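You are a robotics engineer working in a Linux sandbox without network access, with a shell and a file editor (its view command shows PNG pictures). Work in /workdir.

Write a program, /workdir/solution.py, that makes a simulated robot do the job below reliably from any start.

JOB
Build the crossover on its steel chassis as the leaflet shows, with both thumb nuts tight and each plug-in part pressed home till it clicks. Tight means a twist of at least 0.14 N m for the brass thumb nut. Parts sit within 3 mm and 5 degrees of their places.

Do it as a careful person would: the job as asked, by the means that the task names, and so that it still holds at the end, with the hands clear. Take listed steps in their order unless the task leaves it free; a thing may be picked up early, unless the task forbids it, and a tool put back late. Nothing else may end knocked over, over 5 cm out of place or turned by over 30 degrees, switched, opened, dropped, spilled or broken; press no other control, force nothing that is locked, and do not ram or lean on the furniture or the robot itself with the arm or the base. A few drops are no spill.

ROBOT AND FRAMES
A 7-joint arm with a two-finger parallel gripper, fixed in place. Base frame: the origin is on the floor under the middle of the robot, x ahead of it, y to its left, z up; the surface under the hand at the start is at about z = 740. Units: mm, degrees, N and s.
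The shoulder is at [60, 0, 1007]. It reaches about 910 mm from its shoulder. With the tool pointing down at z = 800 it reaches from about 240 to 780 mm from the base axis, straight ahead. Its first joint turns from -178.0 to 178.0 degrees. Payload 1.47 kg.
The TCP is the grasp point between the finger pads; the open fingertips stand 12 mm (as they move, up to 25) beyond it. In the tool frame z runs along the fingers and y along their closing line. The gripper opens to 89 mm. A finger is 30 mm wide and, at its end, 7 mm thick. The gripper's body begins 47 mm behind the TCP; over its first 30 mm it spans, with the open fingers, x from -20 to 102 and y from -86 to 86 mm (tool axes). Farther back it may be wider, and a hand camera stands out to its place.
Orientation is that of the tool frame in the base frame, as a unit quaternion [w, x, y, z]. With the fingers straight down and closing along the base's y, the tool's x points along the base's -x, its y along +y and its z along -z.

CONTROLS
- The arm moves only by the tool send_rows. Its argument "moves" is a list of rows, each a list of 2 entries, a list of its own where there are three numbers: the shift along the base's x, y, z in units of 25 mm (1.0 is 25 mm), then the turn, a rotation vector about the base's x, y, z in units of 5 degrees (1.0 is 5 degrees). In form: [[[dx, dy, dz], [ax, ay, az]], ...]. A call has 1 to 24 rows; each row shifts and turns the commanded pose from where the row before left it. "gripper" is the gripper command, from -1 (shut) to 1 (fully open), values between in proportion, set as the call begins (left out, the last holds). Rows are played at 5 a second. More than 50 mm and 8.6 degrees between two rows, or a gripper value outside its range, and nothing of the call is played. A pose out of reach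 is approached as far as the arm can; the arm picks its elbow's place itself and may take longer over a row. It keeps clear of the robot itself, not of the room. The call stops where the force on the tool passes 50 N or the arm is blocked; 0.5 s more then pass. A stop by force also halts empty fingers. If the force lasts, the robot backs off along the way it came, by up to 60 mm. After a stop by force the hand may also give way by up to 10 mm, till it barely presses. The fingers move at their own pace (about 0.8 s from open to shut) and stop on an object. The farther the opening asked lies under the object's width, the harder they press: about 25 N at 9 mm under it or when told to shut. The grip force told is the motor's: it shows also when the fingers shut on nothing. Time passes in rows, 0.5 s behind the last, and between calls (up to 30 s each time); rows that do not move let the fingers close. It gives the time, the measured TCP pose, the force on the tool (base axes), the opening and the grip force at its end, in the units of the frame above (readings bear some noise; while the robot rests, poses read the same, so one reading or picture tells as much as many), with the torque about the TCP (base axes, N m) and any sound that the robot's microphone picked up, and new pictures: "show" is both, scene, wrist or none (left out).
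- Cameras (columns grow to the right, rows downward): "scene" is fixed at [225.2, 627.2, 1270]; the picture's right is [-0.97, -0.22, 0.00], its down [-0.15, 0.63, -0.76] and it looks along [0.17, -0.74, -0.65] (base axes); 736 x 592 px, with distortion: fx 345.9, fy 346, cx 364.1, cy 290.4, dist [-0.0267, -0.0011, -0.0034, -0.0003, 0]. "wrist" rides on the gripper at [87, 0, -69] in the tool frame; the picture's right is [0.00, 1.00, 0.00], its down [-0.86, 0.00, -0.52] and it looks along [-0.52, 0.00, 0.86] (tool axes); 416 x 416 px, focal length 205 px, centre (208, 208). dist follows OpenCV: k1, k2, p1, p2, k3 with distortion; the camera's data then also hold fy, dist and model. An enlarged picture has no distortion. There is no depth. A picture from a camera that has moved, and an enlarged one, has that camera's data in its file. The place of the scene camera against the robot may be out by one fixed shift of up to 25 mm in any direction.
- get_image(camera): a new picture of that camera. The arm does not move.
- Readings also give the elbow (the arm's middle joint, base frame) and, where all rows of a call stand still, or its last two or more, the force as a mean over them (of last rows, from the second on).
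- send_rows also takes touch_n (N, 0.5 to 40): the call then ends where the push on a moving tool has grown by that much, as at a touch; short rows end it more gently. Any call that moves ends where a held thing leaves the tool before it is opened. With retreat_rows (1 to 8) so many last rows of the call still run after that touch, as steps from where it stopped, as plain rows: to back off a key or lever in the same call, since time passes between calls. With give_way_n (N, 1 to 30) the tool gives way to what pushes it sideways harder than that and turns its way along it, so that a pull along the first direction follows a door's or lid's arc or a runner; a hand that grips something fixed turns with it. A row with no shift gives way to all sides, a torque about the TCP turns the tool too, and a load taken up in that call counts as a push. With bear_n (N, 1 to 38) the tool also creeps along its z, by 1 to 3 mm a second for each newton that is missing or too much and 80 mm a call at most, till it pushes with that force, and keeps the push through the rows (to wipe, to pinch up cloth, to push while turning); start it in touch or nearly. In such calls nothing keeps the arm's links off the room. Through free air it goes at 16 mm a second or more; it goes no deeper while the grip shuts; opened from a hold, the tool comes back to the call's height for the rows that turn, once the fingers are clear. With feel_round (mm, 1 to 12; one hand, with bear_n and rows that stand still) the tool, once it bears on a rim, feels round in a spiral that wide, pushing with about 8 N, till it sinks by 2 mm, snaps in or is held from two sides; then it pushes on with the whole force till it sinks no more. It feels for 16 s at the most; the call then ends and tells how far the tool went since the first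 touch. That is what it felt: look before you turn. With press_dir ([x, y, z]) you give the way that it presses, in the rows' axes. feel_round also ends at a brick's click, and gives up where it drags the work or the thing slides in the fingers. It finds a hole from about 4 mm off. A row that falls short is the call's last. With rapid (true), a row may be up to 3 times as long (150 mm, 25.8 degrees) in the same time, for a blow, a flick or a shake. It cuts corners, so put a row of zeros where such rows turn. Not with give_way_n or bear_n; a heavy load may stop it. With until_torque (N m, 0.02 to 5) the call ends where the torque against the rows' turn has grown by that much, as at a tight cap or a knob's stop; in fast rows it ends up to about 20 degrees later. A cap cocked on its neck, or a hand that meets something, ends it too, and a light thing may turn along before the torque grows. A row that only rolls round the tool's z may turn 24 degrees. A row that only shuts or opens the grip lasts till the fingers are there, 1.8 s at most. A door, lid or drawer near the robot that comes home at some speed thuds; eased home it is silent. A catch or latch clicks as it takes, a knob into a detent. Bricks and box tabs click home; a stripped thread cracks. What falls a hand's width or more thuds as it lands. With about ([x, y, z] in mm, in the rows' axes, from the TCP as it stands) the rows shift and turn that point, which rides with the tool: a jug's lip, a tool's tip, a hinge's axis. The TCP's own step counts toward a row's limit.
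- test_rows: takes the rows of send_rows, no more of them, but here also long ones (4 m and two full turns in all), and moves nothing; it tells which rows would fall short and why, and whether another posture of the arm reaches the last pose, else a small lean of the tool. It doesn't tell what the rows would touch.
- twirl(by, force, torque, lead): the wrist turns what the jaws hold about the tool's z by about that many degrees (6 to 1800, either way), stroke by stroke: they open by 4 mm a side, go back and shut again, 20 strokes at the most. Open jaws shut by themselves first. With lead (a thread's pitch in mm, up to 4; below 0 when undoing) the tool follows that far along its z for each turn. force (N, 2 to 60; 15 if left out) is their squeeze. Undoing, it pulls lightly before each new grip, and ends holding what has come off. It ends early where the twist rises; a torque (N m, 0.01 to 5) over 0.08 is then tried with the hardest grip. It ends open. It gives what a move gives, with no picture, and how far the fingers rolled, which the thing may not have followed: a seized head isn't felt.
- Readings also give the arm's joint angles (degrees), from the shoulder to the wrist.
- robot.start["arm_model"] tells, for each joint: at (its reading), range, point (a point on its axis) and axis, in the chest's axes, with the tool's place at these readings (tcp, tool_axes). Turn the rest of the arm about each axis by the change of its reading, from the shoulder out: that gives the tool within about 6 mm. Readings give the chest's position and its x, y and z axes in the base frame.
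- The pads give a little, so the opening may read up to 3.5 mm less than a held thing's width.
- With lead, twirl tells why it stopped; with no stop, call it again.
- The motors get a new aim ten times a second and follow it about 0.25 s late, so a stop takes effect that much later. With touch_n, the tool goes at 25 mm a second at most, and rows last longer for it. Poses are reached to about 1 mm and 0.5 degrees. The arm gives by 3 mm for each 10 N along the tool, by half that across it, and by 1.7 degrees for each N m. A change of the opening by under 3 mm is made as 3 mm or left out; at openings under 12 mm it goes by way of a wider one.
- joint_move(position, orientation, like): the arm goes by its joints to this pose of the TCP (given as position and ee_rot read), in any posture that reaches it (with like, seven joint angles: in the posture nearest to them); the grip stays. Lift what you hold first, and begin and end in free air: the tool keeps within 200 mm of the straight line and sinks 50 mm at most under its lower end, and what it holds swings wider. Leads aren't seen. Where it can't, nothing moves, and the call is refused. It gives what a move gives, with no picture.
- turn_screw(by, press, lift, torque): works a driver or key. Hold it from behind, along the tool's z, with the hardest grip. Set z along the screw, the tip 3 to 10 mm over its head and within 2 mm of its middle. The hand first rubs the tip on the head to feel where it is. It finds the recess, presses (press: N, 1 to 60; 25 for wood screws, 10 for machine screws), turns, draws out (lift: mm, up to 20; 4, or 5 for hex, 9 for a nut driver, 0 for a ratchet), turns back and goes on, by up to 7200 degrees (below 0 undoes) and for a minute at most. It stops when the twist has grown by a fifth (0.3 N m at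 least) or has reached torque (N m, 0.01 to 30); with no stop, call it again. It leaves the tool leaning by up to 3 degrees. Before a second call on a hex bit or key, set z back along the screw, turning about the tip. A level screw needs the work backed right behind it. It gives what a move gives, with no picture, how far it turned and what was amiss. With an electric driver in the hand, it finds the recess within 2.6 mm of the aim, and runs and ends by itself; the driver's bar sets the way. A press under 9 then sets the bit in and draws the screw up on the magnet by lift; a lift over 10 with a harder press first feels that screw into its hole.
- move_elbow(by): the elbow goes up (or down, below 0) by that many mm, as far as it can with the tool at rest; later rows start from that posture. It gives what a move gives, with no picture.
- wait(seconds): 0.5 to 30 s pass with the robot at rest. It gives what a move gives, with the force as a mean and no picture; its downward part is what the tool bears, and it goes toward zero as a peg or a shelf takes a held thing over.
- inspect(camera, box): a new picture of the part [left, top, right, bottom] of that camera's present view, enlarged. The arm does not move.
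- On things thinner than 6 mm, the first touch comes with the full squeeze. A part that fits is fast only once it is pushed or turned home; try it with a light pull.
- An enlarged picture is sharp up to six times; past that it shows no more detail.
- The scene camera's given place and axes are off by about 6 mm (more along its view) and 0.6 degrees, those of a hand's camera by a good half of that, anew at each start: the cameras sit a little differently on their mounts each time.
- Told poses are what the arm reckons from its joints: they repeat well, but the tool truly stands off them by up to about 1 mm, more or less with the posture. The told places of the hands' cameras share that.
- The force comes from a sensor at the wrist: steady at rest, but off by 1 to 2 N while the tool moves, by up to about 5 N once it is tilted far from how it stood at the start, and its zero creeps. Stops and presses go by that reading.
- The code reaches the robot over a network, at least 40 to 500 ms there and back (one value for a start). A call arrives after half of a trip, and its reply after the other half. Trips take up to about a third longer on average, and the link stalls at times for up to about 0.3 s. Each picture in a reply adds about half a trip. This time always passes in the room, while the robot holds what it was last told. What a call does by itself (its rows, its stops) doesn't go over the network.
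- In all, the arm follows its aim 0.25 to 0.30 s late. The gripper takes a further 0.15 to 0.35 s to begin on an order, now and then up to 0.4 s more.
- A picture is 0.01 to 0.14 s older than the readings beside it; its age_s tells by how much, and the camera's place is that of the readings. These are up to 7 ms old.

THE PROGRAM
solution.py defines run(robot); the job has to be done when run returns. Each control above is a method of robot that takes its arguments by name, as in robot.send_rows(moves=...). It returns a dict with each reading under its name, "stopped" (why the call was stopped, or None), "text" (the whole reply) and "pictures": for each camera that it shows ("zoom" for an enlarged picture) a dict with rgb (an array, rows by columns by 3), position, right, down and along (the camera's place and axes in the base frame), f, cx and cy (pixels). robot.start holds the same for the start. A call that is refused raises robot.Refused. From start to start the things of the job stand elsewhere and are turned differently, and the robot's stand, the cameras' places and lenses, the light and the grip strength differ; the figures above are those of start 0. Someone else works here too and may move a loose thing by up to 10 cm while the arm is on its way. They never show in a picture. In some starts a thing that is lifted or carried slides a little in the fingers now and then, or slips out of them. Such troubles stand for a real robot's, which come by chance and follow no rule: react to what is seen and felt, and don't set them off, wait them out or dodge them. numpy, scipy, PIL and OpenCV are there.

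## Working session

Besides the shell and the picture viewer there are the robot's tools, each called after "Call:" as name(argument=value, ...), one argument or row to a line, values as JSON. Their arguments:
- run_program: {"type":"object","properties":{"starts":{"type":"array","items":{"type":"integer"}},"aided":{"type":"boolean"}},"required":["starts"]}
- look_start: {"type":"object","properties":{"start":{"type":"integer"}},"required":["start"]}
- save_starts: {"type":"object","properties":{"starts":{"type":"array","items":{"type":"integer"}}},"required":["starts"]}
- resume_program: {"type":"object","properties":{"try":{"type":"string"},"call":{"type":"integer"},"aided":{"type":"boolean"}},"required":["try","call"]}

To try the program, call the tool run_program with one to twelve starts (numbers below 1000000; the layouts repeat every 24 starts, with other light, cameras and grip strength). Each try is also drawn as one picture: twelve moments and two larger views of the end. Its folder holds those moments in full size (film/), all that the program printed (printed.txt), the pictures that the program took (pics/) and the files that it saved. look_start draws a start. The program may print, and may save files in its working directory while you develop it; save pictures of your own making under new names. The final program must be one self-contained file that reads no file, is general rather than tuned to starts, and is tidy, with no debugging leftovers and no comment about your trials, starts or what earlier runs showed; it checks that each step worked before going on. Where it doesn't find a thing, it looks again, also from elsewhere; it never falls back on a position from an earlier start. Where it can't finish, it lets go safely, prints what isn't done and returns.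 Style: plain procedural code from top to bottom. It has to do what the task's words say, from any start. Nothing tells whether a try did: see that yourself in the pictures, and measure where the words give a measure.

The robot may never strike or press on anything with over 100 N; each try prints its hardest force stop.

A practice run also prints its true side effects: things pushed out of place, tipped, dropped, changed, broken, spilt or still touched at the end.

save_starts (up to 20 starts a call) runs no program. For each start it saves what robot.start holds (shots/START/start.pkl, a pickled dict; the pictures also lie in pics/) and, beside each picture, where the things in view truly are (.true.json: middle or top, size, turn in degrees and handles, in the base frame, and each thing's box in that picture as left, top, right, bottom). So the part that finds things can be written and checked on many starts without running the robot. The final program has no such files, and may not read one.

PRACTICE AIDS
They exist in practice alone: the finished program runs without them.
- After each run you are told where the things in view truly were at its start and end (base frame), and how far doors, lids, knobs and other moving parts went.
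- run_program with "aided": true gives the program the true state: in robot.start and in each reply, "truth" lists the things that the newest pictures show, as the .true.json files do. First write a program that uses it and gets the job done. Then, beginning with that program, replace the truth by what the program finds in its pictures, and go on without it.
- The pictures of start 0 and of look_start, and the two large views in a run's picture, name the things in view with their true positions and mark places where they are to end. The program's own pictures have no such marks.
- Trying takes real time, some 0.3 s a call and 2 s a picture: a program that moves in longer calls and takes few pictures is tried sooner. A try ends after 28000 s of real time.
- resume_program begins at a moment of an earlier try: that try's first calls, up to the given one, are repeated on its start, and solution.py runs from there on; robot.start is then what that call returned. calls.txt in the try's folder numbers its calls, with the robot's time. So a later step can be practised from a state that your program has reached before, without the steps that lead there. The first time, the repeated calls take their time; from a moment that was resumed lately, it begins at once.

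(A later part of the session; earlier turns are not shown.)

```bash
cd /workdir && cat src/c_fit.py src/d_arm.py
```

```text
# ---------------------------------------------------------------- fitting models to pictures

def project(view, points):
    c = (points - view.T[:3, 3]) @ view.T[:3, :3]
    return c[..., :2] / np.maximum(c[..., 2:], 1e-3) * view.f + view.centre


def sample(image, pixels):
    pixels = np.float32(pixels).reshape(len(pixels), -1, 2)
    return cv2.remap(image, pixels, None, cv2.INTER_LINEAR, borderMode=cv2.BORDER_REPLICATE)


def in_picture(view, pixels, border=3):
    return ((pixels > border) & (pixels < np.array(view.rgb.shape[1::-1]) - 1 - border)).all(-1)


def outline(shape, T, view, others=()):
    """The edge points that a view shows of a thing: places, pixels and unit normals in the picture."""
    eye = apply(inverse(T), view.T[:3, 3])
    edges = shape.edges
    to_eye = unit(eye - edges[:, 0])
    edges = edges[np.maximum((edges[:, 2] * to_eye).sum(1), (edges[:, 3] * to_eye).sum(1)) > 0.08]
    points, along = [edges[:, 0]], [edges[:, 1]]
    for x, y, low, high, diameter in shape.tubes:
        flat = (eye - (x, y, 0)) * (1, 1, 0)
        if np.linalg.norm(flat) > diameter + 0.25 * abs(eye[2]):
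            heights = np.arange(low + 1, high - 0.5, 2.0)[:, None]
            for side in (-1, 1):
                out = turn(Z, side * np.degrees(np.arccos(diameter / 2 / np.linalg.norm(flat)))) @ unit(flat)
                points.append(out * diameter / 2 + (x, y, 0) + heights * Z)
                along.append(np.tile(Z, (len(heights), 1)))
    points, along = np.concatenate(points), np.concatenate(along) @ T[:3, :3].T
    shown = ~hidden(shape.solids, eye, points) if len(shape.solids) > 1 else np.ones(len(points), bool)
    points = apply(T, points)
    pixels = project(view, points)
    shown &= in_picture(view, pixels)
    shown[shown] = ~hidden(others, view.T[:3, 3], points[shown])
    shown[shown] = sample(view.masked, pixels[shown])[:, 0] == 0 if shown.any() else []
    way = unit(project(view, points + 0.1 * along) - pixels)
    return points[shown], pixels[shown], np.stack([-way[:, 1], way[:, 0]], 1)[shown]


def find_edges(view, pixels, normals, reach):
    """Looks along each normal for the likeliest edge; gives its offset in pixels and its quality."""
    steps = np.arange(-np.ceil(reach) - 2, np.ceil(reach) + 2.1)
    lines = pixels[:, None] + steps[None, :, None] * normals[:, None]
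    gx, gy = sample(view.gx, lines), sample(view.gy, lines)
    nx, ny = normals[:, None, 0:1], normals[:, None, 1:2]
    across = np.linalg.norm(gx * nx + gy * ny, axis=2)
    aside = np.linalg.norm(gx * ny - gy * nx, axis=2)
    left, mid, right = across[:, :-2], across[:, 1:-1], across[:, 2:]
    offset = steps[1:-1] + np.clip(0.5 * (right - left) / np.maximum(2 * mid - left - right, 1e-6), -0.5, 0.5)
    clean = np.maximum(mid - aside[:, 1:-1], 0) ** 2
    quality = clean / (clean + view.grain ** 2) * ((mid >= left) & (mid >= right))
    best = np.argmax(quality * np.exp(-(offset / reach) ** 2) * mid ** 0.2, axis=1)
    rows = np.arange(len(pixels))
    return offset[rows, best], quality[rows, best]


def edge_equations(shape, T, view, reach, others):
    """For each edge point: where it is, which way a shift shows, the shift seen (mm), and a weight."""
    points, pixels, normals = outline(shape, T, view, others)
    if len(points) < 4:
        return np.zeros((0, 3)), np.zeros((0, 3)), np.zeros(0), np.zeros(0)
    c = (points - view.T[:3, 3]) @ view.T[:3, :3]
    scale = c[:, 2] / view.f
    reach = max(reach, 1.3 * np.median(scale))
    offset, quality = find_edges(view, pixels, normals, reach / np.median(scale))
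    ways = np.c_[normals, -(normals * c[:, :2]).sum(1) / c[:, 2]] @ view.T[:3, :3].T
    shift = offset * scale
    return points, ways, shift, quality / (1 + (2 * shift / reach) ** 2) ** 2


def fit(shape, T, views, reaches=(4, 3, 2, 1.4, 1, 0.7, 0.5), slack=(5, 5, 5, 20, 20, 20), others=()):
    """Moves a model onto the edges in the views; slack tells how far it may be off, in mm and degrees.
    Gives the pose and the share of the model's edges that the pictures bear out."""
    stiffness = 0.5 / np.r_[slack[:3], np.radians(slack[3:])] ** 2
    gone, support = np.zeros(6), 0.0
    for reach in reaches:
        found = [edge_equations(shape, T, view, reach, others) for view in views]
        points, ways, shift, weight = (np.concatenate(part) for part in zip(*found))
        if len(points) < 8:
            return T, 0.0
        J = np.c_[ways, np.cross(points - T[:3, 3], ways)]
        H = (J.T * weight) @ J
        step = np.linalg.solve(H * (1 + 0.01 * np.eye(6)) + np.diag(stiffness), J.T @ (weight * shift) - stiffness * gone)
        T, gone, support = nudged(T, step), gone + step, weight.mean()
    return T, support


def attitudes(shape):
    """A coarse choice of all the ways in which a part may lie."""
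    if not shape.is_round:
        faces = np.eye(3), turn(X, 90), turn(Y, 90)
        leans = [np.eye(3)] + [turn(axis, by) for axis in (X, Y) for by in (-17, 17)]
        return [turn(Z, yaw) @ lean @ face for face in faces for lean in leans for yaw in range(0, 180, 15)]
    rings = [(0, 1), (20, 6), (42, 10), (68, 16), (90, 24)]
    if len(shape.solids) > 1:
        rings += [(115, 14), (150, 8), (180, 1)]
    return [turn(Z, 360 * i / n) @ turn(Y, tilt) for tilt, n in rings for i in range(n)]


def edge_maps(view, shrink):
    """How strong an edge lies at each pixel of the shrunk picture, for each of eight directions."""
    rgb = cv2.resize(view.rgb, None, fx=shrink, fy=shrink, interpolation=cv2.INTER_AREA)
    gx, gy = cv2.Sobel(rgb, -1, 1, 0, scale=1 / 8), cv2.Sobel(rgb, -1, 0, 1, scale=1 / 8)
    maps = []
    for a in np.arange(8) * np.pi / 8:
        across = np.linalg.norm(gx * np.cos(a) + gy * np.sin(a), axis=2)
        clean = np.maximum(across - 1.5 * np.linalg.norm(gx * np.sin(a) - gy * np.cos(a), axis=2), 0)
        maps.append(cv2.GaussianBlur(cv2.dilate(np.float32(clean / (clean + 1.5 * view.grain)), np.ones((2, 2))), (0, 0), 0.7))
    return np.array(maps)


def search(shape, views, near, spread, floors, z_slack):
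    """Tries a part in every attitude at every place within spread of near, lying at one of the heights floors.
    Gives the likeliest poses, refined, each with its support."""
    steps = np.arange(-spread, spread + 0.1, 1.5)
    moves = np.array([(x, y, z - floors[0]) for x in steps for y in steps for z in floors])
    base, layers = np.r_[near[:2], floors[0] + shape.size.min() / 2], []
    for view in views:
        shrink = min(1.0, 1.3 * np.linalg.norm(view.T[:3, 3] - base) / view.f)
        shifts = np.rint((project(view, base + moves) - project(view, base)) * shrink).astype(int)
        pad = np.abs(shifts).max() + 1
        maps = np.pad(edge_maps(view, shrink), ((0, 0), (pad, pad), (pad, pad)), constant_values=0.2)
        layers.append((view, shrink, pad, maps, shifts @ (1, maps.shape[2])))
    found = [[] for _ in floors]
    for R in attitudes(shape):
        T, score = pose((*near[:2], floors[0] - underside(placed(pose(R=R), shape.solids))), R), np.zeros(len(moves))
        for view, shrink, pad, maps, shifts in layers:
            _, pixels, normals = (a[::2] for a in outline(shape, T, view))
            if len(pixels) > 4:
                u, v = np.rint((pixels.T + 0.5) * shrink - 0.5).astype(int) + pad
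                way = np.rint(np.arctan2(normals[:, 1], normals[:, 0]) * 8 / np.pi).astype(int) % 8
                score += maps.ravel()[np.ravel_multi_index((way, v, u), maps.shape)[:, None] + shifts].mean(0)
        for i, level in enumerate(found):
            best = score[i::len(floors)].argmax() * len(floors) + i
            level.append((score[best], shifted(T, moves[best])))
    return [fit(shape, T, views, (3, 2.5, 2, 1.5, 1.2, 1, 0.7, 0.5, 0.5), (3, 3, z_slack, 20, 20, 20))
            for level in found for _, T in sorted(level, key=lambda f: -f[0])[:8]]


def tone(rgb):
    red, green, blue = np.moveaxis(np.log(rgb + 4.0), -1, 0)
    return np.stack([red - green, green - blue, green], -1)


def likeness(tones, kind):
    middle, spread = np.float32(TONES[kind])
    return np.exp(-0.5 * (((tones - middle) / spread) ** 2).sum(-1))


def as_view(picture, offset, mount):
    """A picture made ready for fitting; offset and mount correct the camera's told pose."""
    axes = np.array([picture['right'], picture['down'], picture['along']]).T
    told = pose(picture['position'] - offset, Rotation.from_matrix(axes).as_matrix())
    rgb = cv2.GaussianBlur(np.float32(picture['rgb']), (0, 0), 0.8)
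    gx, gy = cv2.Sobel(rgb, -1, 1, 0, scale=1 / 8), cv2.Sobel(rgb, -1, 0, 1, scale=1 / 8)
    grain = max(2.0, 3 * float(np.median(np.linalg.norm(gx, axis=2))))
    return SimpleNamespace(told=told, T=told @ mount, f=picture['f'], rgb=rgb, gx=gx, gy=gy, grain=grain,
                           centre=np.array([picture['cx'], picture['cy']]) - 0.5,
                           masked=np.zeros(rgb.shape[:2], np.uint8))

# ---------------------------------------------------------------- the arm and the hand

class Setback(Exception):
    """Something did not go as planned; the step is tried again from a new look."""


arm = SimpleNamespace()       # the robot, its last readings, its commanded pose and what it holds
world = SimpleNamespace()     # what is known of the bench

CELL, CORNER = 2.0, np.array([180.0, -640.0])      # maps of the bench, x along their rows
CELLS = np.stack(np.meshgrid(np.arange(420), np.arange(740), indexing='ij'), -1) * CELL + CORNER
OPEN = 88.8
CAMERA = pose((86.7, 0, -69.5), turn(Z, 90) @ turn(X, -31.13))
DOWN = np.diag([1.0, -1.0, -1.0])     # fingers down, camera on the far side


def fingertip(width):
    """How far the fingertips stand beyond the TCP; they swing on 55 mm links."""
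    return float(np.sqrt(55 ** 2 - (width / 2 - 9) ** 2) - 30.1)


def finger_solids(width):
    tip, solids = fingertip(width), []
    for side in (-1, 1):
        for low, high, inner, outer, across in ((0, 19, 0, 7, 30), (19, 38, 0, 13, 31), (38, 70, 1, 33, 22)):
            middle = (0, side * (width + inner + outer) / 2, tip - (low + high) / 2)
            solids.append(block(middle, (across, outer - inner, high - low)))
    return solids


def body_solids(width):
    """The linkage, the housing, the wrist, the camera with its bracket, and the cable's plug."""
    return [block((0, 0, -70), (44, max(width + 84, 100), 46)), block((0, 0, -122), (72, 96, 90)), block((0, 0, -230), (90, 90, 126)),
            block((86, 0, -77), (36, 44, 40)), block((55, 0, -110), (50, 24, 44)), block((-45, 0, -114), (26, 30, 40))]


def skin(solids, gap):
    """Points all over the faces of some boxes."""
    points = []
    for S, half, _ in solids:
        grid = np.stack(np.meshgrid(*(np.linspace(-h, h, int(np.ceil(2 * h / gap)) + 1) for h in half)), -1).reshape(-1, 3)
        points.append(apply(S, grid[np.isclose(np.abs(grid), half).any(1)]))
    return np.concatenate(points)


def forward(joints):
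    """The tool's pose, and a point on each joint's axis with that axis."""
    turns = Rotation.from_rotvec(arm.axes * np.radians(joints - arm.rest)[:, None]).as_matrix()
    T, points, axes = np.eye(4), [], []
    for point, axis, R in zip(arm.points, arm.axes, turns):
        points.append(apply(T, point))
        axes.append(T[:3, :3] @ axis)
        T = T @ pose(point - R @ point, R)
    return T @ arm.rest_tool, np.array(points), np.array(axes)


def tool_pose(p, yaw, tilt=0.0):
    """Fingers down with the camera towards the heading yaw; a positive tilt raises the camera."""
    return pose(p, turn(Z, yaw) @ turn(Y, -tilt) @ DOWN)


def bearing(p):
    return heading(p - arm.points[0])


def radius(p):
    return np.linalg.norm((p - arm.points[0])[..., :2], axis=-1)


def roll_of(T):
    """How far the tool is rolled from the arm's own heading."""
    return wrap(heading(swing(T[:3, 2], -Z) @ T[:3, 0]) - bearing(T[:3, 3]))


def posture(T):
    """Joint angles that reach T with the elbow up and clear of all limits, or None."""
    roll = roll_of(T)
    if abs(roll) > 160 or radius(T[:3, 3] - 247 * T[:3, 2]) > 720:
        return None
    joints, free = np.array([bearing(T[:3, 3]), 30, 0, 90, 0, 60, -roll]), [0, 1, 3, 4, 5, 6]
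    for _ in range(30):
        at, points, axes = forward(joints)
        miss = np.r_[T[:3, 3] - at[:3, 3], 300 * rotvec(T[:3, :3] @ at[:3, :3].T)]
        if np.linalg.norm(miss) < 0.5:
            within = (joints > arm.limits[:, 0] + 8) & (joints < arm.limits[:, 1] - 8)
            wrist_free = np.linalg.norm(points[5] - points[1]) < 636 and points[5, 2] > world.table + 105
            return joints if within.all() and wrist_free else None
        J = np.c_[np.cross(axes, at[:3, 3] - points), 300 * axes].T[:, free]
        step = np.degrees(np.linalg.solve(J.T @ J + 100 * np.eye(6), J.T @ miss))
        joints[free] += step * min(1, 20 / np.abs(step).max())
    return None


def read(reply):
    w, x, y, z = reply['ee_rot']
    arm.T = pose(reply['position'], Rotation.from_quat([x, y, z, w]).as_matrix())
    arm.joints, arm.width = np.array(reply['joint angles']), reply['grip_width']
    arm.force, arm.text = np.array(reply['contact_force']), reply['text']
    return reply


def control(name, **arguments):
    """A call that leaves the tool wherever it comes to rest."""
    try:
        reply = read(getattr(arm.robot, name)(**arguments))
    except arm.robot.Refused as refusal:
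        raise Setback(f'{name} was refused: {refusal}')
    arm.aim = arm.T
    return reply


def difference(a, b):
    """The step that nudges the pose a to b."""
    return np.r_[b[:3, 3] - a[:3, 3], rotvec(b[:3, :3] @ a[:3, :3].T)]


def leg(a, b, pace):
    """The rows that lead from a to b."""
    shift, spin = np.split(difference(a, b), 2)
    count = max(1, int(np.ceil(np.linalg.norm(shift) / pace)), int(np.ceil(np.degrees(np.linalg.norm(spin)) / 8.4)))
    return [[(shift / count / 25).tolist(), (np.degrees(spin) / count / 5).tolist()]] * count


def follow(goals, pace=45.0, width=None, **options):
    """Moves through the goals in straight lines, by pace mm a row. Gives why it stopped early, or None."""
    rows = [row for a, b in zip([arm.aim, *goals], goals) for row in leg(a, b, pace)]
    if width is not None:
        options['gripper'] = float(np.clip(2 * width / OPEN - 1, -1, 1))
    for i in range(0, len(rows), 24):
        stopped = control('send_rows', moves=rows[i:i + 24], **options)['stopped']
        if stopped or 'out of reach' in arm.text:
            return stopped or 'out of reach'
    miss = difference(goals[-1], arm.T)
    arm.aim = nudged(goals[-1], miss * (0.3 if np.linalg.norm(miss[:3]) < 1.5 else 1.0))
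    return None


def move(*goals, **options):
    stopped = follow(goals, **options)
    if stopped:
        raise Setback(f'a move was cut short: {stopped}')


def grip(width):
    move(arm.aim, width=width)


@functools.lru_cache(maxsize=None)
def hand_skin(width):
    """Points all over the hand, and the room that each wants beyond what the fingertips need."""
    solids = finger_solids(width) + body_solids(width)
    gaps = [3.5, 5, 8] * 2 + [9] * (len(solids) - 6)
    points = [skin([solid], gap) for solid, gap in zip(solids, gaps)]
    return np.concatenate(points), np.concatenate([np.full(len(p), 0.7 * (gap - 3.5)) for p, gap in zip(points, gaps)])


def clearance(T, width, solids):
    """How near the hand comes to the bench and to some solids."""
    points, slack = hand_skin(round(width))
    points = apply(T, points)
    low = points[:, 2] < max(world.table + 75, points[:, 2].min() + 1)
    return (np.minimum(distance(solids, points[low]), points[low, 2] - world.table) - slack[low]).min()


def on_map(image, points):
    return sample(image, ((points[..., :2] - CORNER) / CELL)[..., ::-1]).reshape(points.shape[:-1])


def clutter_depths(points):
    """How deep points lie in the clutter round the work, sideways and from above; it may rise steeply."""
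    inside = on_map(world.clutter, points) + 4
    return inside, world.table + np.clip(52 + 1.5 * inside, 0, 195) - points[:, 2]


def intrusion(T, width):
    return max(0.0, np.minimum(*clutter_depths(apply(T, hand_skin(round(width))[0][::5]))).max())


def raised(T):
    """T, lifted until the hand, with what it holds, passes over all that stands on the bench."""
    points = hand_skin(40)[0][::5]
    if arm.held:
        points = np.r_[points, apply(arm.hold, arm.held.shape.edges[:, 0])]
    points = apply(T, points)
    inside, under = clutter_depths(points)
    return shifted(T, Z * max(0.0, world.table + 80 - points[:, 2].min(), (under * (inside > -20)).max()))


def swing_to(goal):
    """Goes by the joints, which leaves the elbow up."""
    x, y, z, w = Rotation.from_matrix(goal[:3, :3]).as_quat().tolist()
    stopped = control('joint_move', position=goal[:3, 3].tolist(), orientation=[w, x, y, z], like=posture(goal).tolist())['stopped']
    if stopped:
        raise Setback(f'a swing was cut short: {stopped}')


def rise(width=None):
    """Lifts the hand clear of everything, and only then sets its opening."""
    if (raised(arm.aim) - arm.aim)[2, 3] > 3:
        move(raised(arm.aim), pace=20)
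    if width is not None and abs(width - arm.width) > 2:
        grip(width)


def travel(goal, width=None):
    """Straight up, across and gently down to the goal. On the way across, the arm's own path may sag."""
    rise(width)
    end = raised(goal)
    joints, shares = posture(end), np.linspace(0, 1, 11)
    if joints is None:
        raise Setback('a place is out of reach')
    sags = np.array([(raised(T) - T)[2, 3] for T in (forward(arm.joints + s * (joints - arm.joints))[0] for s in shares)])
    for first, last in sorted(itertools.product((0, 15, 35, 60, 100, 160), repeat=2), key=lambda lifts: lifts[0] * 1.1 + lifts[1]):
        if (sags - first - shares * (last - first)).max() < 7 and posture(shifted(end, Z * last)) is not None:
            break
    else:
        raise Setback('there is no clear way')
    if first:
        move(shifted(arm.aim, Z * first))
    if first or last or np.abs(joints - arm.joints).max() > 20 or follow([end]):
        swing_to(shifted(end, Z * last))
    if last:
        move(end)
    if (end - goal)[2, 3] > 1:
        move(goal, pace=5, touch_n=8)


def wake(robot):
    described, chest = robot.start['arm_model'], np.array(robot.start['chest position'])
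    arm.robot, arm.held, arm.hold, arm.mount = robot, None, None, np.eye(4)
    arm.rest, arm.limits = np.array(described['at']), np.array(described['range'])
    arm.points, arm.axes = np.array(described['point']) + chest, unit(described['axis'])
    arm.rest_tool = pose(described['tcp'] + chest, Rotation.from_matrix(np.array(described['tool_axes']).T).as_matrix())
    read(robot.start)
    arm.aim = arm.T
    world.table, world.clutter = 740.0, np.full(CELLS.shape[:2], -999, np.float32)
    world.things, world.lost, world.failed_grips, world.kept_free = [], [], [], []
    told = as_view(robot.start['pictures']['wrist'], 0, arm.mount).told
    arm.offset = (told @ inverse(CAMERA) - arm.T)[:3, 3]


def snap(box):
    """An enlarged picture from the wrist camera, with the hand's own outline masked."""
    view = as_view(arm.robot.inspect(camera='wrist', box=[int(round(b)) for b in box])['pictures']['zoom'], arm.offset, arm.mount)
    view.tool, view.width = view.told @ inverse(CAMERA), arm.width
    mask_hand(view)
    return view


def mask_hand(view):
    for solid in finger_solids(view.width) + body_solids(view.width)[:1]:
        corners = project(view, apply(view.tool, skin([solid], 200)))
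        cv2.fillConvexPoly(view.masked, cv2.convexHull(np.int32(np.clip(corners, -5000, 5000))), 1)
    grow = 2 * int(view.f * 0.008) + 1
    view.masked = cv2.dilate(view.masked, np.ones((grow, grow), np.uint8))


def snap_at(point, half_size):
    """A picture of what lies within half_size mm of a point."""
    start = arm.robot.start['pictures']['wrist']
    side = start['rgb'].shape[0]
    seen = apply(inverse(arm.T @ CAMERA @ arm.mount), point)
    half = np.clip(half_size * start['f'] / seen[2], side / 12 + 1, side / 2)
    u, v = np.clip(seen[:2] / seen[2] * start['f'] + (start['cx'], start['cy']), half, side - half)
    return snap((u - half, v - half, u + half, v + half))
```

```bash
cd /workdir && cat src/e_survey.py src/f_look.py
```

```text
# ---------------------------------------------------------------- finding the things on the bench

NEEDED = {'large coil': 1, 'small coil': 1, **dict.fromkeys(SOCKETS, 1), 'nut': 2, 'spacer': 4}
MATS = ('parts mat', 'board rest')


def thing(kind, T, score=1.0):
    return SimpleNamespace(kind=kind, shape=MODELS[kind], T=T, score=score, fitted=False, sure=False)


def lose(part, point):
    """Strikes a part off what is known, and notes where to look for it."""
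    world.things = [t for t in world.things if t is not part]
    world.lost.append(point)


def solids_but(*left_out):
    return [solid for t in world.things if not any(t is other for other in left_out) for solid in placed(t.T, t.shape.solids)]


def cell_points(height):
    return np.dstack([CELLS, np.full(CELLS.shape[:2], height)])


def from_above(view, height):
    """A view's colours laid out on the map, and where it has any."""
    pixels = project(view, cell_points(height))
    seen = in_picture(view, pixels, 1) & (sample(view.masked, pixels) == 0)
    return sample(view.tones, pixels), seen


def set_tones(view):
    """Takes the colour cast and the exposure out of a view, by the wood in it; glare counts as white."""
    tones = tone(view.rgb) - np.float32([*world.wood, 0])
    wood = np.abs(tones[..., :2]).max(-1) < 0.05
    tones[..., 2] -= np.percentile(tones[wood, 2] if wood.mean() > 0.08 else tones[..., 2], 88) - 0.1
    tones[(view.rgb > (245, 232, 200)).all(-1), :2] = (-0.135, -0.18)
    view.tones = tones


def wood_colour(views):
    """The commonest warm colour."""
    tones = np.concatenate([tone(view.rgb[::3, ::3]).reshape(-1, 3) for view in views])
    counts = np.float32(np.histogram2d(tones[:, 0], tones[:, 1], 60, [(0.05, 0.65), (0.15, 0.75)])[0])
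    peak = np.unravel_index(cv2.GaussianBlur(counts, (0, 0), 1.5).argmax(), counts.shape)
    return np.array(peak) * 0.01 + (0.055, 0.155)


def colour_map(layers, kind):
    total = sum(likeness(tones, kind) * seen for tones, seen in layers)
    return np.float32(total / np.maximum(sum(seen.astype(int) for _, seen in layers), 1))


def peaks(image, apart, count):
    """The highest places of a map, which may be a coarser one."""
    image, found, step = image.copy(), [], len(CELLS) // len(image)
    for _ in range(count):
        i, j = np.unravel_index(image.argmax(), image.shape)
        found.append((float(image[i, j]), CELLS[i * step, j * step]))
        cv2.circle(image, (int(j), int(i)), int(apart / CELL / step), -9.0, -1)
    return found


def oblong(length, width, yaw, cell):
    grid = np.stack(np.meshgrid(*[np.arange(-200, 201, cell)] * 2, indexing='ij'), -1) @ turn(Z, yaw)[:2, :2]
    return np.float32((np.abs(grid) < (length / 2, width / 2)).all(-1))


def footprints(things, margin):
    covered = np.zeros(CELLS.shape[:2], np.uint8)
    for t in things:
        corners = apply(t.T, np.array(list(itertools.product((-1, 1), repeat=3))) * (t.shape.size / 2 + margin))
        cv2.fillConvexPoly(covered, cv2.convexHull(np.int32(np.rint((corners[:, 1::-1] - CORNER[::-1]) / CELL))), 1)
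    return covered > 0


def find_plate(kind, views, layers, known):
    """Finds one of the large flat things as an oblong of its colour, then by its edges; the known things hide it."""
    shape, others, guesses = MODELS[kind], [solid for t in known for solid in placed(t.T, t.shape.solids)], []
    height = world.table + (20 if kind == 'board' else shape.size[2])
    colour = (colour_map(layers, kind) * ~footprints(known, 0))[::2, ::2]
    for yaw in range(0, 180, 4):
        inner = oblong(*shape.size[:2], yaw, 2 * CELL)
        border = oblong(*shape.size[:2] + 20, yaw, 2 * CELL) - inner
        match = cv2.filter2D(colour, -1, inner / inner.sum() - 0.6 * border / border.sum(), borderType=cv2.BORDER_CONSTANT)
        guesses += [(score, place, yaw) for score, place in peaks(match, 100, 2)]
    guesses.sort(key=lambda guess: -guess[0])
    leans, slack = [np.eye(3)], (9, 9, 0.3, 0.02, 0.02, 5)
    if kind == 'board':
        leans, slack = leans + [turn(axis, by) for axis in (X, Y) for by in (-7, 7)], (9, 9, 9, 5, 5, 5)
    tried, best = [], thing(kind, None, 0.0)
    for score, place, yaw in guesses:
        if len(tried) == 4 or score * 0.6 < best.score:
            break
        if all(np.linalg.norm(place - p) > 25 or abs(wrap(2 * (yaw - y))) > 12 for p, y in tried):
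            tried.append((place, yaw))
            near = views_of(views, np.r_[place, height], 4, -20)
            for flip, lean in itertools.product((0, 180), leans):
                T = pose((*place, height), lean @ turn(Z, yaw + flip))
                T, support = fit(shape, T, near, (12, 9, 6, 4, 3, 2, 1.5, 1.2, 1.2), slack, others)
                if support * score > best.score:
                    best = thing(kind, T, support * score)
    if best.T is None:
        raise Setback(f'the {kind} is not to be seen')
    return best


def views_of(views, point, most, border):
    shown = [view for view in views if in_picture(view, project(view, point), border)]
    return sorted(shown, key=lambda view: np.linalg.norm(view.T[:3, 3] - point))[:most]


def room_round(taken):
    """Maps how far each place lies from what is taken; inside it, below 0."""
    outside, inside = (cv2.distanceTransform(np.uint8(mask), cv2.DIST_L2, 3) for mask in (~taken, taken))
    return (outside - inside) * CELL


def map_clutter(layers):
    """Maps how far each place lies inside (above 0) or outside whatever is neither bench nor part of the job."""
    wood = np.max([likeness(tones, 'wood') * seen for tones, seen in layers], 0) > 0.3
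    wood = cv2.morphologyEx(np.uint8(wood), cv2.MORPH_OPEN, np.ones((7, 7), np.uint8))
    _, patch, stats, _ = cv2.connectedComponentsWithStats(wood | footprints([t for t in world.things if t.kind not in NEEDED], 10))
    bench = np.uint8(patch == 1 + stats[1:, cv2.CC_STAT_AREA].argmax())
    world.clutter = -room_round(cv2.morphologyEx(1 - bench, cv2.MORPH_OPEN, np.ones((37, 37), np.uint8)) > 0)


def floors_near(point):
    """The heights at which something near a point may lie."""
    floors, covered = [world.table], world.table
    for t in world.things:
        if t.kind not in NEEDED:
            local = apply(inverse(t.T), point) * (1, 1, 0)
            within, height = (t.shape.size / 2 - np.abs(local))[:2].min(), apply(t.T, local)[2]
            floors += [height] * bool(within > -15)
            covered = max(covered, height * (within > 12))
    return sorted({round(height) for height in floors if height >= covered})


def colour_match(kind, T, views):
    shape = MODELS[kind]
    points = apply(T, [np.array(p) * shape.size * 0.26 for p in itertools.product((-1, 0, 1), repeat=3)])
    shares = [likeness(sample(view.tones, project(view, points))[:, 0], kind).mean() for view in views]
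    return float(np.max(shares) + np.mean(shares)) / 2


def sunk(part):
    """How deep a part would lie inside the bench or the large things, where it seems to be."""
    points = apply(part.T, part.shape.edges[:, 0])
    plates = [solid for t in world.things if t.kind not in NEEDED for solid in placed(t.T, t.shape.solids[:1])]
    return -min(distance(plates, points).min(), points[:, 2].min() - world.table)


def recognise(kind, views, near, spread, z_slack):
    """The likeliest pose of a part near a place, scored by its edges and its colour."""
    fits = search(MODELS[kind], views, near, spread, floors_near(near), z_slack)
    parts = [thing(kind, T, support * colour_match(kind, T, views) ** 0.5) for T, support in fits]
    return max(parts, key=lambda part: part.score - 0.1 * max(sunk(part) - 2, 0))


def blobs(kind, layers, allowed, count):
    """Where there are patches of a part's colour and size."""
    blur, strength = np.sort(MODELS[kind].size)[1:].mean() / 3.2 / CELL, []
    for tones, seen in layers:
        colour = likeness(tones, kind) * seen
        strength.append((cv2.GaussianBlur(colour, (0, 0), blur) - cv2.GaussianBlur(colour, (0, 0), 2.2 * blur)) * seen)
    return peaks(np.max(strength, 0) * allowed, 20, count)


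def stands_free(part):
    """Whether a part lies clear of the other parts and of the studs' collars."""
    core = apply(part.T, [np.array(p) * part.shape.size * 0.2 for p in itertools.product((-1, 1), repeat=3)])
    others = [t for t in world.things if t is not part and t.kind in (*NEEDED, 'chassis')]
    return distance([s for t in others for s in placed(t.T, t.shape.solids[t.kind == 'chassis':])], core).min() > 0


def find_parts(wanted, views, left_out):
    """Adds loose parts to what is known; wanted tells how many of each kind, left_out where not to look."""
    layers, found = [from_above(view, world.table + 15) for view in views], []
    for kind, count in wanted.items():
        clear_cases = 0
        for strength, place in blobs(kind, layers, ~left_out & (world.clutter < -8), count + 6):
            if strength < 0.04 or clear_cases == count:
                break
            point = np.r_[place, world.table + 15]
            part = recognise(kind, views_of(views, point, 2, 12) or views_of(views, point, 1, -5), point, 10.5, 0.25)
            part.score *= min(1, strength / 0.25)
            if part.score > 0.15 and stands_free(part) and all(t.kind != kind or np.linalg.norm(t.T - part.T) > 8 for t in found):
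                found.append(part)
                clear_cases += part.score > 0.4
    wanted = dict(wanted)
    for part in sorted(found, key=lambda t: -t.score):
        if wanted[part.kind] and stands_free(part):
            wanted[part.kind] -= 1
            world.things.append(part)
    return found

# ---------------------------------------------------------------- looking

STATIONS = ([(545 + 45 * (abs(y) < 300), y, 25) for y in range(-270, 451, 180)]
            + [(460, y, 5) for y in range(540, -361, -180)])      # x, y and tilt of the hand


def station(x, y, tilt):
    return tool_pose((x, y, world.table + 270), 0, tilt)


def calibrate_camera():
    """Finds how the camera sits on its mount, from the outlines of the open fingers against the bench."""
    lines = [((-11, 44.6, 11), (11, 44.6, 11)), ((-15, 44.6, 7), (-15, 44.6, -22)),
             ((14.8, 47.6, 10.7), (14.8, 50.6, 10.7)), ((14.8, 52, 9), (14.8, 52, -4))]
    fingers = model([line_edge(*np.multiply(line, (1, side, 1)), X, X, 0.7) for line in lines for side in (-1, 1)], [])
    views, slack = [], (5, 5, 5, 0.03, 0.03, 0.03)
    for x, y, tilt in STATIONS[2::-1]:
        travel(station(x, y, tilt), OPEN)
        for side in (-1, 1):
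            views.append(snap_at(apply(arm.T, (0, 45 * side, 0)), 42))
            views[-1].T, views[-1].masked = CAMERA, views[-1].masked * 0
    guesses = itertools.product((-8, -4, 0, 4, 8), (-6, -3, 0, 3, 6), (-8, -4, 0, 4, 8))
    rough = sorted((fit(fingers, pose(guess), views[:4], (3, 2, 1), slack) for guess in guesses), key=lambda f: -f[1])
    T, support = max((fit(fingers, T, views, (1.5, 1, 0.7, 0.7, 0.5), slack) for T, _ in rough[:8]), key=lambda f: f[1])
    note('calib', support, T[:3, 3])
    if support < 0.45:
        raise Setback('the fingers cannot be made out in the pictures')
    arm.mount = inverse(T @ CAMERA) @ CAMERA


def tour(stations):
    views = []
    for x, y, tilt in stations:
        travel(station(x, y, tilt), OPEN)
        views.append(snap((88, 0, 328, 240)))
    return views


def toned(views):
    for view in views:
        set_tones(view)
    return views


def missing():
    """How many parts of each kind have not been found."""
    counts = {kind: count - sum(t.kind == kind for t in world.things) for kind, count in NEEDED.items()}
    return {kind: count for kind, count in counts.items() if count}


def survey():
    """Looks over the whole bench and finds all that is in view."""
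    views = tour(STATIONS)
    world.wood, world.things = wood_colour(views), []
    layers = [from_above(view, world.table + 10) for view in toned(views)]
    for kind in ('board', 'chassis', *MATS):
        world.things.append(find_plate(kind, views, layers, world.things))
    world.board, world.chassis = world.things[:2]
    world.chassis.fitted = True
    map_clutter(layers)
    find_parts(missing(), views, footprints([world.board], -4))


def look_round(point, reach):
    """Looks for the missing parts within reach of a point."""
    x = np.clip(point[0] - 40, 430, 560)
    views = toned(tour([(x, np.clip(point[1], -330, 480) + side * 70, np.clip((point[0] - 480) / 10, 0, 25)) for side in (-1, 1)]))
    find_parts(missing(), views, np.linalg.norm(CELLS - point[:2], axis=2) > reach)


def compass(length, count=8):
    return [turn(Z, a) @ X * length for a in np.arange(count) * 360 / count]


def look_at(point, sides, half_size, height=150):
    """A picture of a point from above, with the camera off to whichever of the sides is easiest."""
    choices, now = [], roll_of(arm.aim)
    for side, roll, tilt in itertools.product(sides, (now, *range(-140, 141, 20)), (0, 15, 30, 45)):
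        eye = point + side + height * Z
        T = tool_pose(eye, bearing(eye) + roll, tilt) @ pose(-CAMERA[:3, 3])
        u, v, depth = apply(inverse(T @ CAMERA), point)
        if max(abs(u), -v) < depth - half_size and v < 0.12 * depth:
            high = raised(T)
            cost = abs(roll - now) + 0.3 * abs(roll) + 2 * tilt + 3 * (high - T)[2, 3] + 0.2 * np.linalg.norm((T - arm.aim)[:3, 3])
            choices.append((cost, high))
    for _, T in sorted(choices, key=lambda choice: choice[0]):
        if posture(T) is not None:
            travel(T, OPEN)
            return toned([snap_at(point, half_size)])[0]
    raise Setback('there is no place to look from')


def look_twice(point, sides, half_size, height=150):
    first = look_at(point, sides, half_size, height)
    others = [side for side in compass(55, 12) if np.linalg.norm((point + side - first.T[:3, 3])[:2]) > 100]
    return [first, look_at(point, others or compass(55), half_size, height)]


def facing(part, view, normal):
    """How squarely a view sees the face of a part that has this normal."""
    return float(unit(apply(inverse(part.T), view.T[:3, 3]) - normal * part.shape.size / 2) @ normal)


def face_colours(part, view, points):
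    return np.log(sample(view.rgb, project(view, apply(part.T, points))) + 12.0)


def top_evidence(part, view):
    """Above 0 where a view shows that a part's z points to its top, below 0 where to its bottom.
    The print on a box sits nearer its top; a can's top bears a disc, and the plug's two screws."""
    length, width, height = part.shape.size
    if part.kind in PRINTED:
        side = max(Y, -Y, key=lambda normal: facing(part, view, normal))
        rows = np.linspace(-height / 2 + 2, height / 2 - 2, 24)
        grid = [[(x, side[1] * width / 2, z) for x in np.arange(-length / 2 + 3, length / 2 - 3, 0.4)] for z in rows]
        ink = np.linalg.norm(np.diff(face_colours(part, view, grid), axis=1), axis=2).mean(1)
        plain = np.percentile(ink, 20) + 1e-3
        ink = np.maximum(ink - 1.3 * plain, 0)
        return np.clip(ink @ rows / (ink.sum() + 3 * plain) / 1.5, -1, 1) * np.clip(4 * facing(part, view, side) - 0.8, 0, 1)
    end, ring = max(Z, -Z, key=lambda normal: facing(part, view, normal)), np.array(compass(1, 12))
    if part.shape.is_round:
        marks, plain = ring * 0.17 * length, ring * 0.39 * length
    else:
        marks, plain = np.r_[ring - 5.5 * X, ring + 5.5 * X], np.r_[ring - 5 * Y, ring + 5 * Y, ring]
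    marks, plain = (np.median(face_colours(part, view, points + end * height / 2)[:, 0], 0) for points in (marks, plain))
    marked = np.clip((np.linalg.norm(marks - plain) - 0.28) / 0.14, -1, 1)
    return end[2] * marked * np.clip(5 * facing(part, view, end) - 1.2, 0, 1)


def telling_sides(part):
    """From where to look at a part so as to tell its top from its bottom."""
    normal = part.T[:3, 1 if part.kind in PRINTED else 2]
    if part.kind not in SOCKETS or part.sure or abs(normal[2]) > 0.7:
        return compass(65)
    return [turn(Z, by) @ unit(normal * (1, 1, 0)) * 100 for by in (-20, 0, 20, 160, 180, 200)]


def find_top(part, views):
    """Turns a part's pose so that its z points to its top; a spacer or coil may go either way up."""
    evidence = part.T[2, 2] if part.kind != 'nut' else 1
    if part.kind in SOCKETS:
        evidence = sum(top_evidence(part, view) for view in views) + part.sure * part.T[2, 2] * (abs(part.T[2, 2]) > 0.9)
        for _ in range(2):
            if abs(evidence) < 0.7:
                part.sure = False
                sides = [side for side in telling_sides(part) if np.linalg.norm((part.T[:3, 3] + side - views[-1].T[:3, 3])[:2]) > 60]
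                views = views + [look_at(part.T[:3, 3], sides, 50, 135)]
                evidence += top_evidence(part, views[-1])
    if evidence < 0:
        part.T = part.T @ pose(R=turn(X, 180))


def rested(part):
    """A part's pose, set exactly on the bench or mat where it lies flat or nearly so."""
    up = part.T[2, :3]
    face = squarest(part.shape, up)
    T = part.T @ pose(R=swing(face, up)) if angle(face, up) < 4 else part.T
    gaps = np.array(floors_near(T[:3, 3])) - underside(placed(T, part.shape.solids))
    gap = gaps[np.abs(gaps).argmin()]
    return shifted(T, Z * gap * (abs(gap) < 2.5))


def examine(part):
    """Measures a loose part, and those next to it, from close by."""
    point = part.T[:3, 3]
    views = look_twice(point, telling_sides(part), 62)
    for other in [t for t in world.things if t.kind in NEEDED and not t.fitted and np.linalg.norm(t.T[:3, 3] - point) < 55]:
        seen = recognise(other.kind, views, other.T[:3, 3], 13.5, 1.0)
        if other is part:
            note('examine', part.kind, seen.score, seen.T[:3, 3], seen.T[:3, 2], shown=[(v, seen.shape, seen.T) for v in views])
        if seen.score > (0.13 if other is part else 0.3):
            other.T, other.score = rested(seen), seen.score
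        elif other is part:
            lose(part, point)
            raise Setback(f'the {part.kind} is not where it was')
    find_top(part, views)


def base():
    """The uppermost plate of what has been built."""
    return world.board if world.board.fitted else world.chassis


def place_plate(plate, T):
    """Takes a new pose of the chassis or the board; what has been built moves as one, and stays level."""
    if plate.fitted:
        T = pose((*T[:2, 3], plate.T[2, 3]), turn(Z, heading(T[:3, 0])))
    change = T @ inverse(plate.T)
    for t in world.things:
        if t is plate or (t.fitted and plate.fitted):
            t.T = change @ t.T


def sight(plate):
    """Measures the chassis or the board from two sides; if it isn't there, the whole bench is searched for it."""
    slack = (9, 9, 0.5, 0.05, 0.05, 9) if plate.fitted else (9, 9, 5, 5, 5, 9)
    for afresh in (False, True):
        if afresh:
            views = toned(tour(STATIONS))
            known = [world.board] if plate is world.chassis else []
            place_plate(plate, find_plate(plate.kind, views, [from_above(view, world.table + 10) for view in views], known).T)
        views, fits = look_twice(plate.T[:3, 3], compass(60), 135, 210), []
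        for shift, by in itertools.product([0 * X, *compass(11, 6)], (0, 6, -6)):
            for flip in (0, 180):
                guess = plate.T @ pose(shift, turn(Z, by + flip))
                fits.append(fit(plate.shape, guess, views, (7, 5, 4, 3, 2, 1.4, 1, 0.8, 0.8), slack, solids_but(plate)))
            T, plate.score = max(fits, key=lambda f: f[1])
            if plate.score > 0.48:
                break
        note('sight', plate.kind, plate.score, len(fits), T[:3, 3], (T - plate.T)[:3, 3], heading(T[:3, 0]), T[:3, 2], shown=[(v, plate.shape, T) for v in views])
        if plate.score > 0.3:
            return place_plate(plate, T)
    raise Setback(f'the {plate.kind} is not to be seen')


def measure(part):
    sight(part) if part is world.board else examine(part)
```

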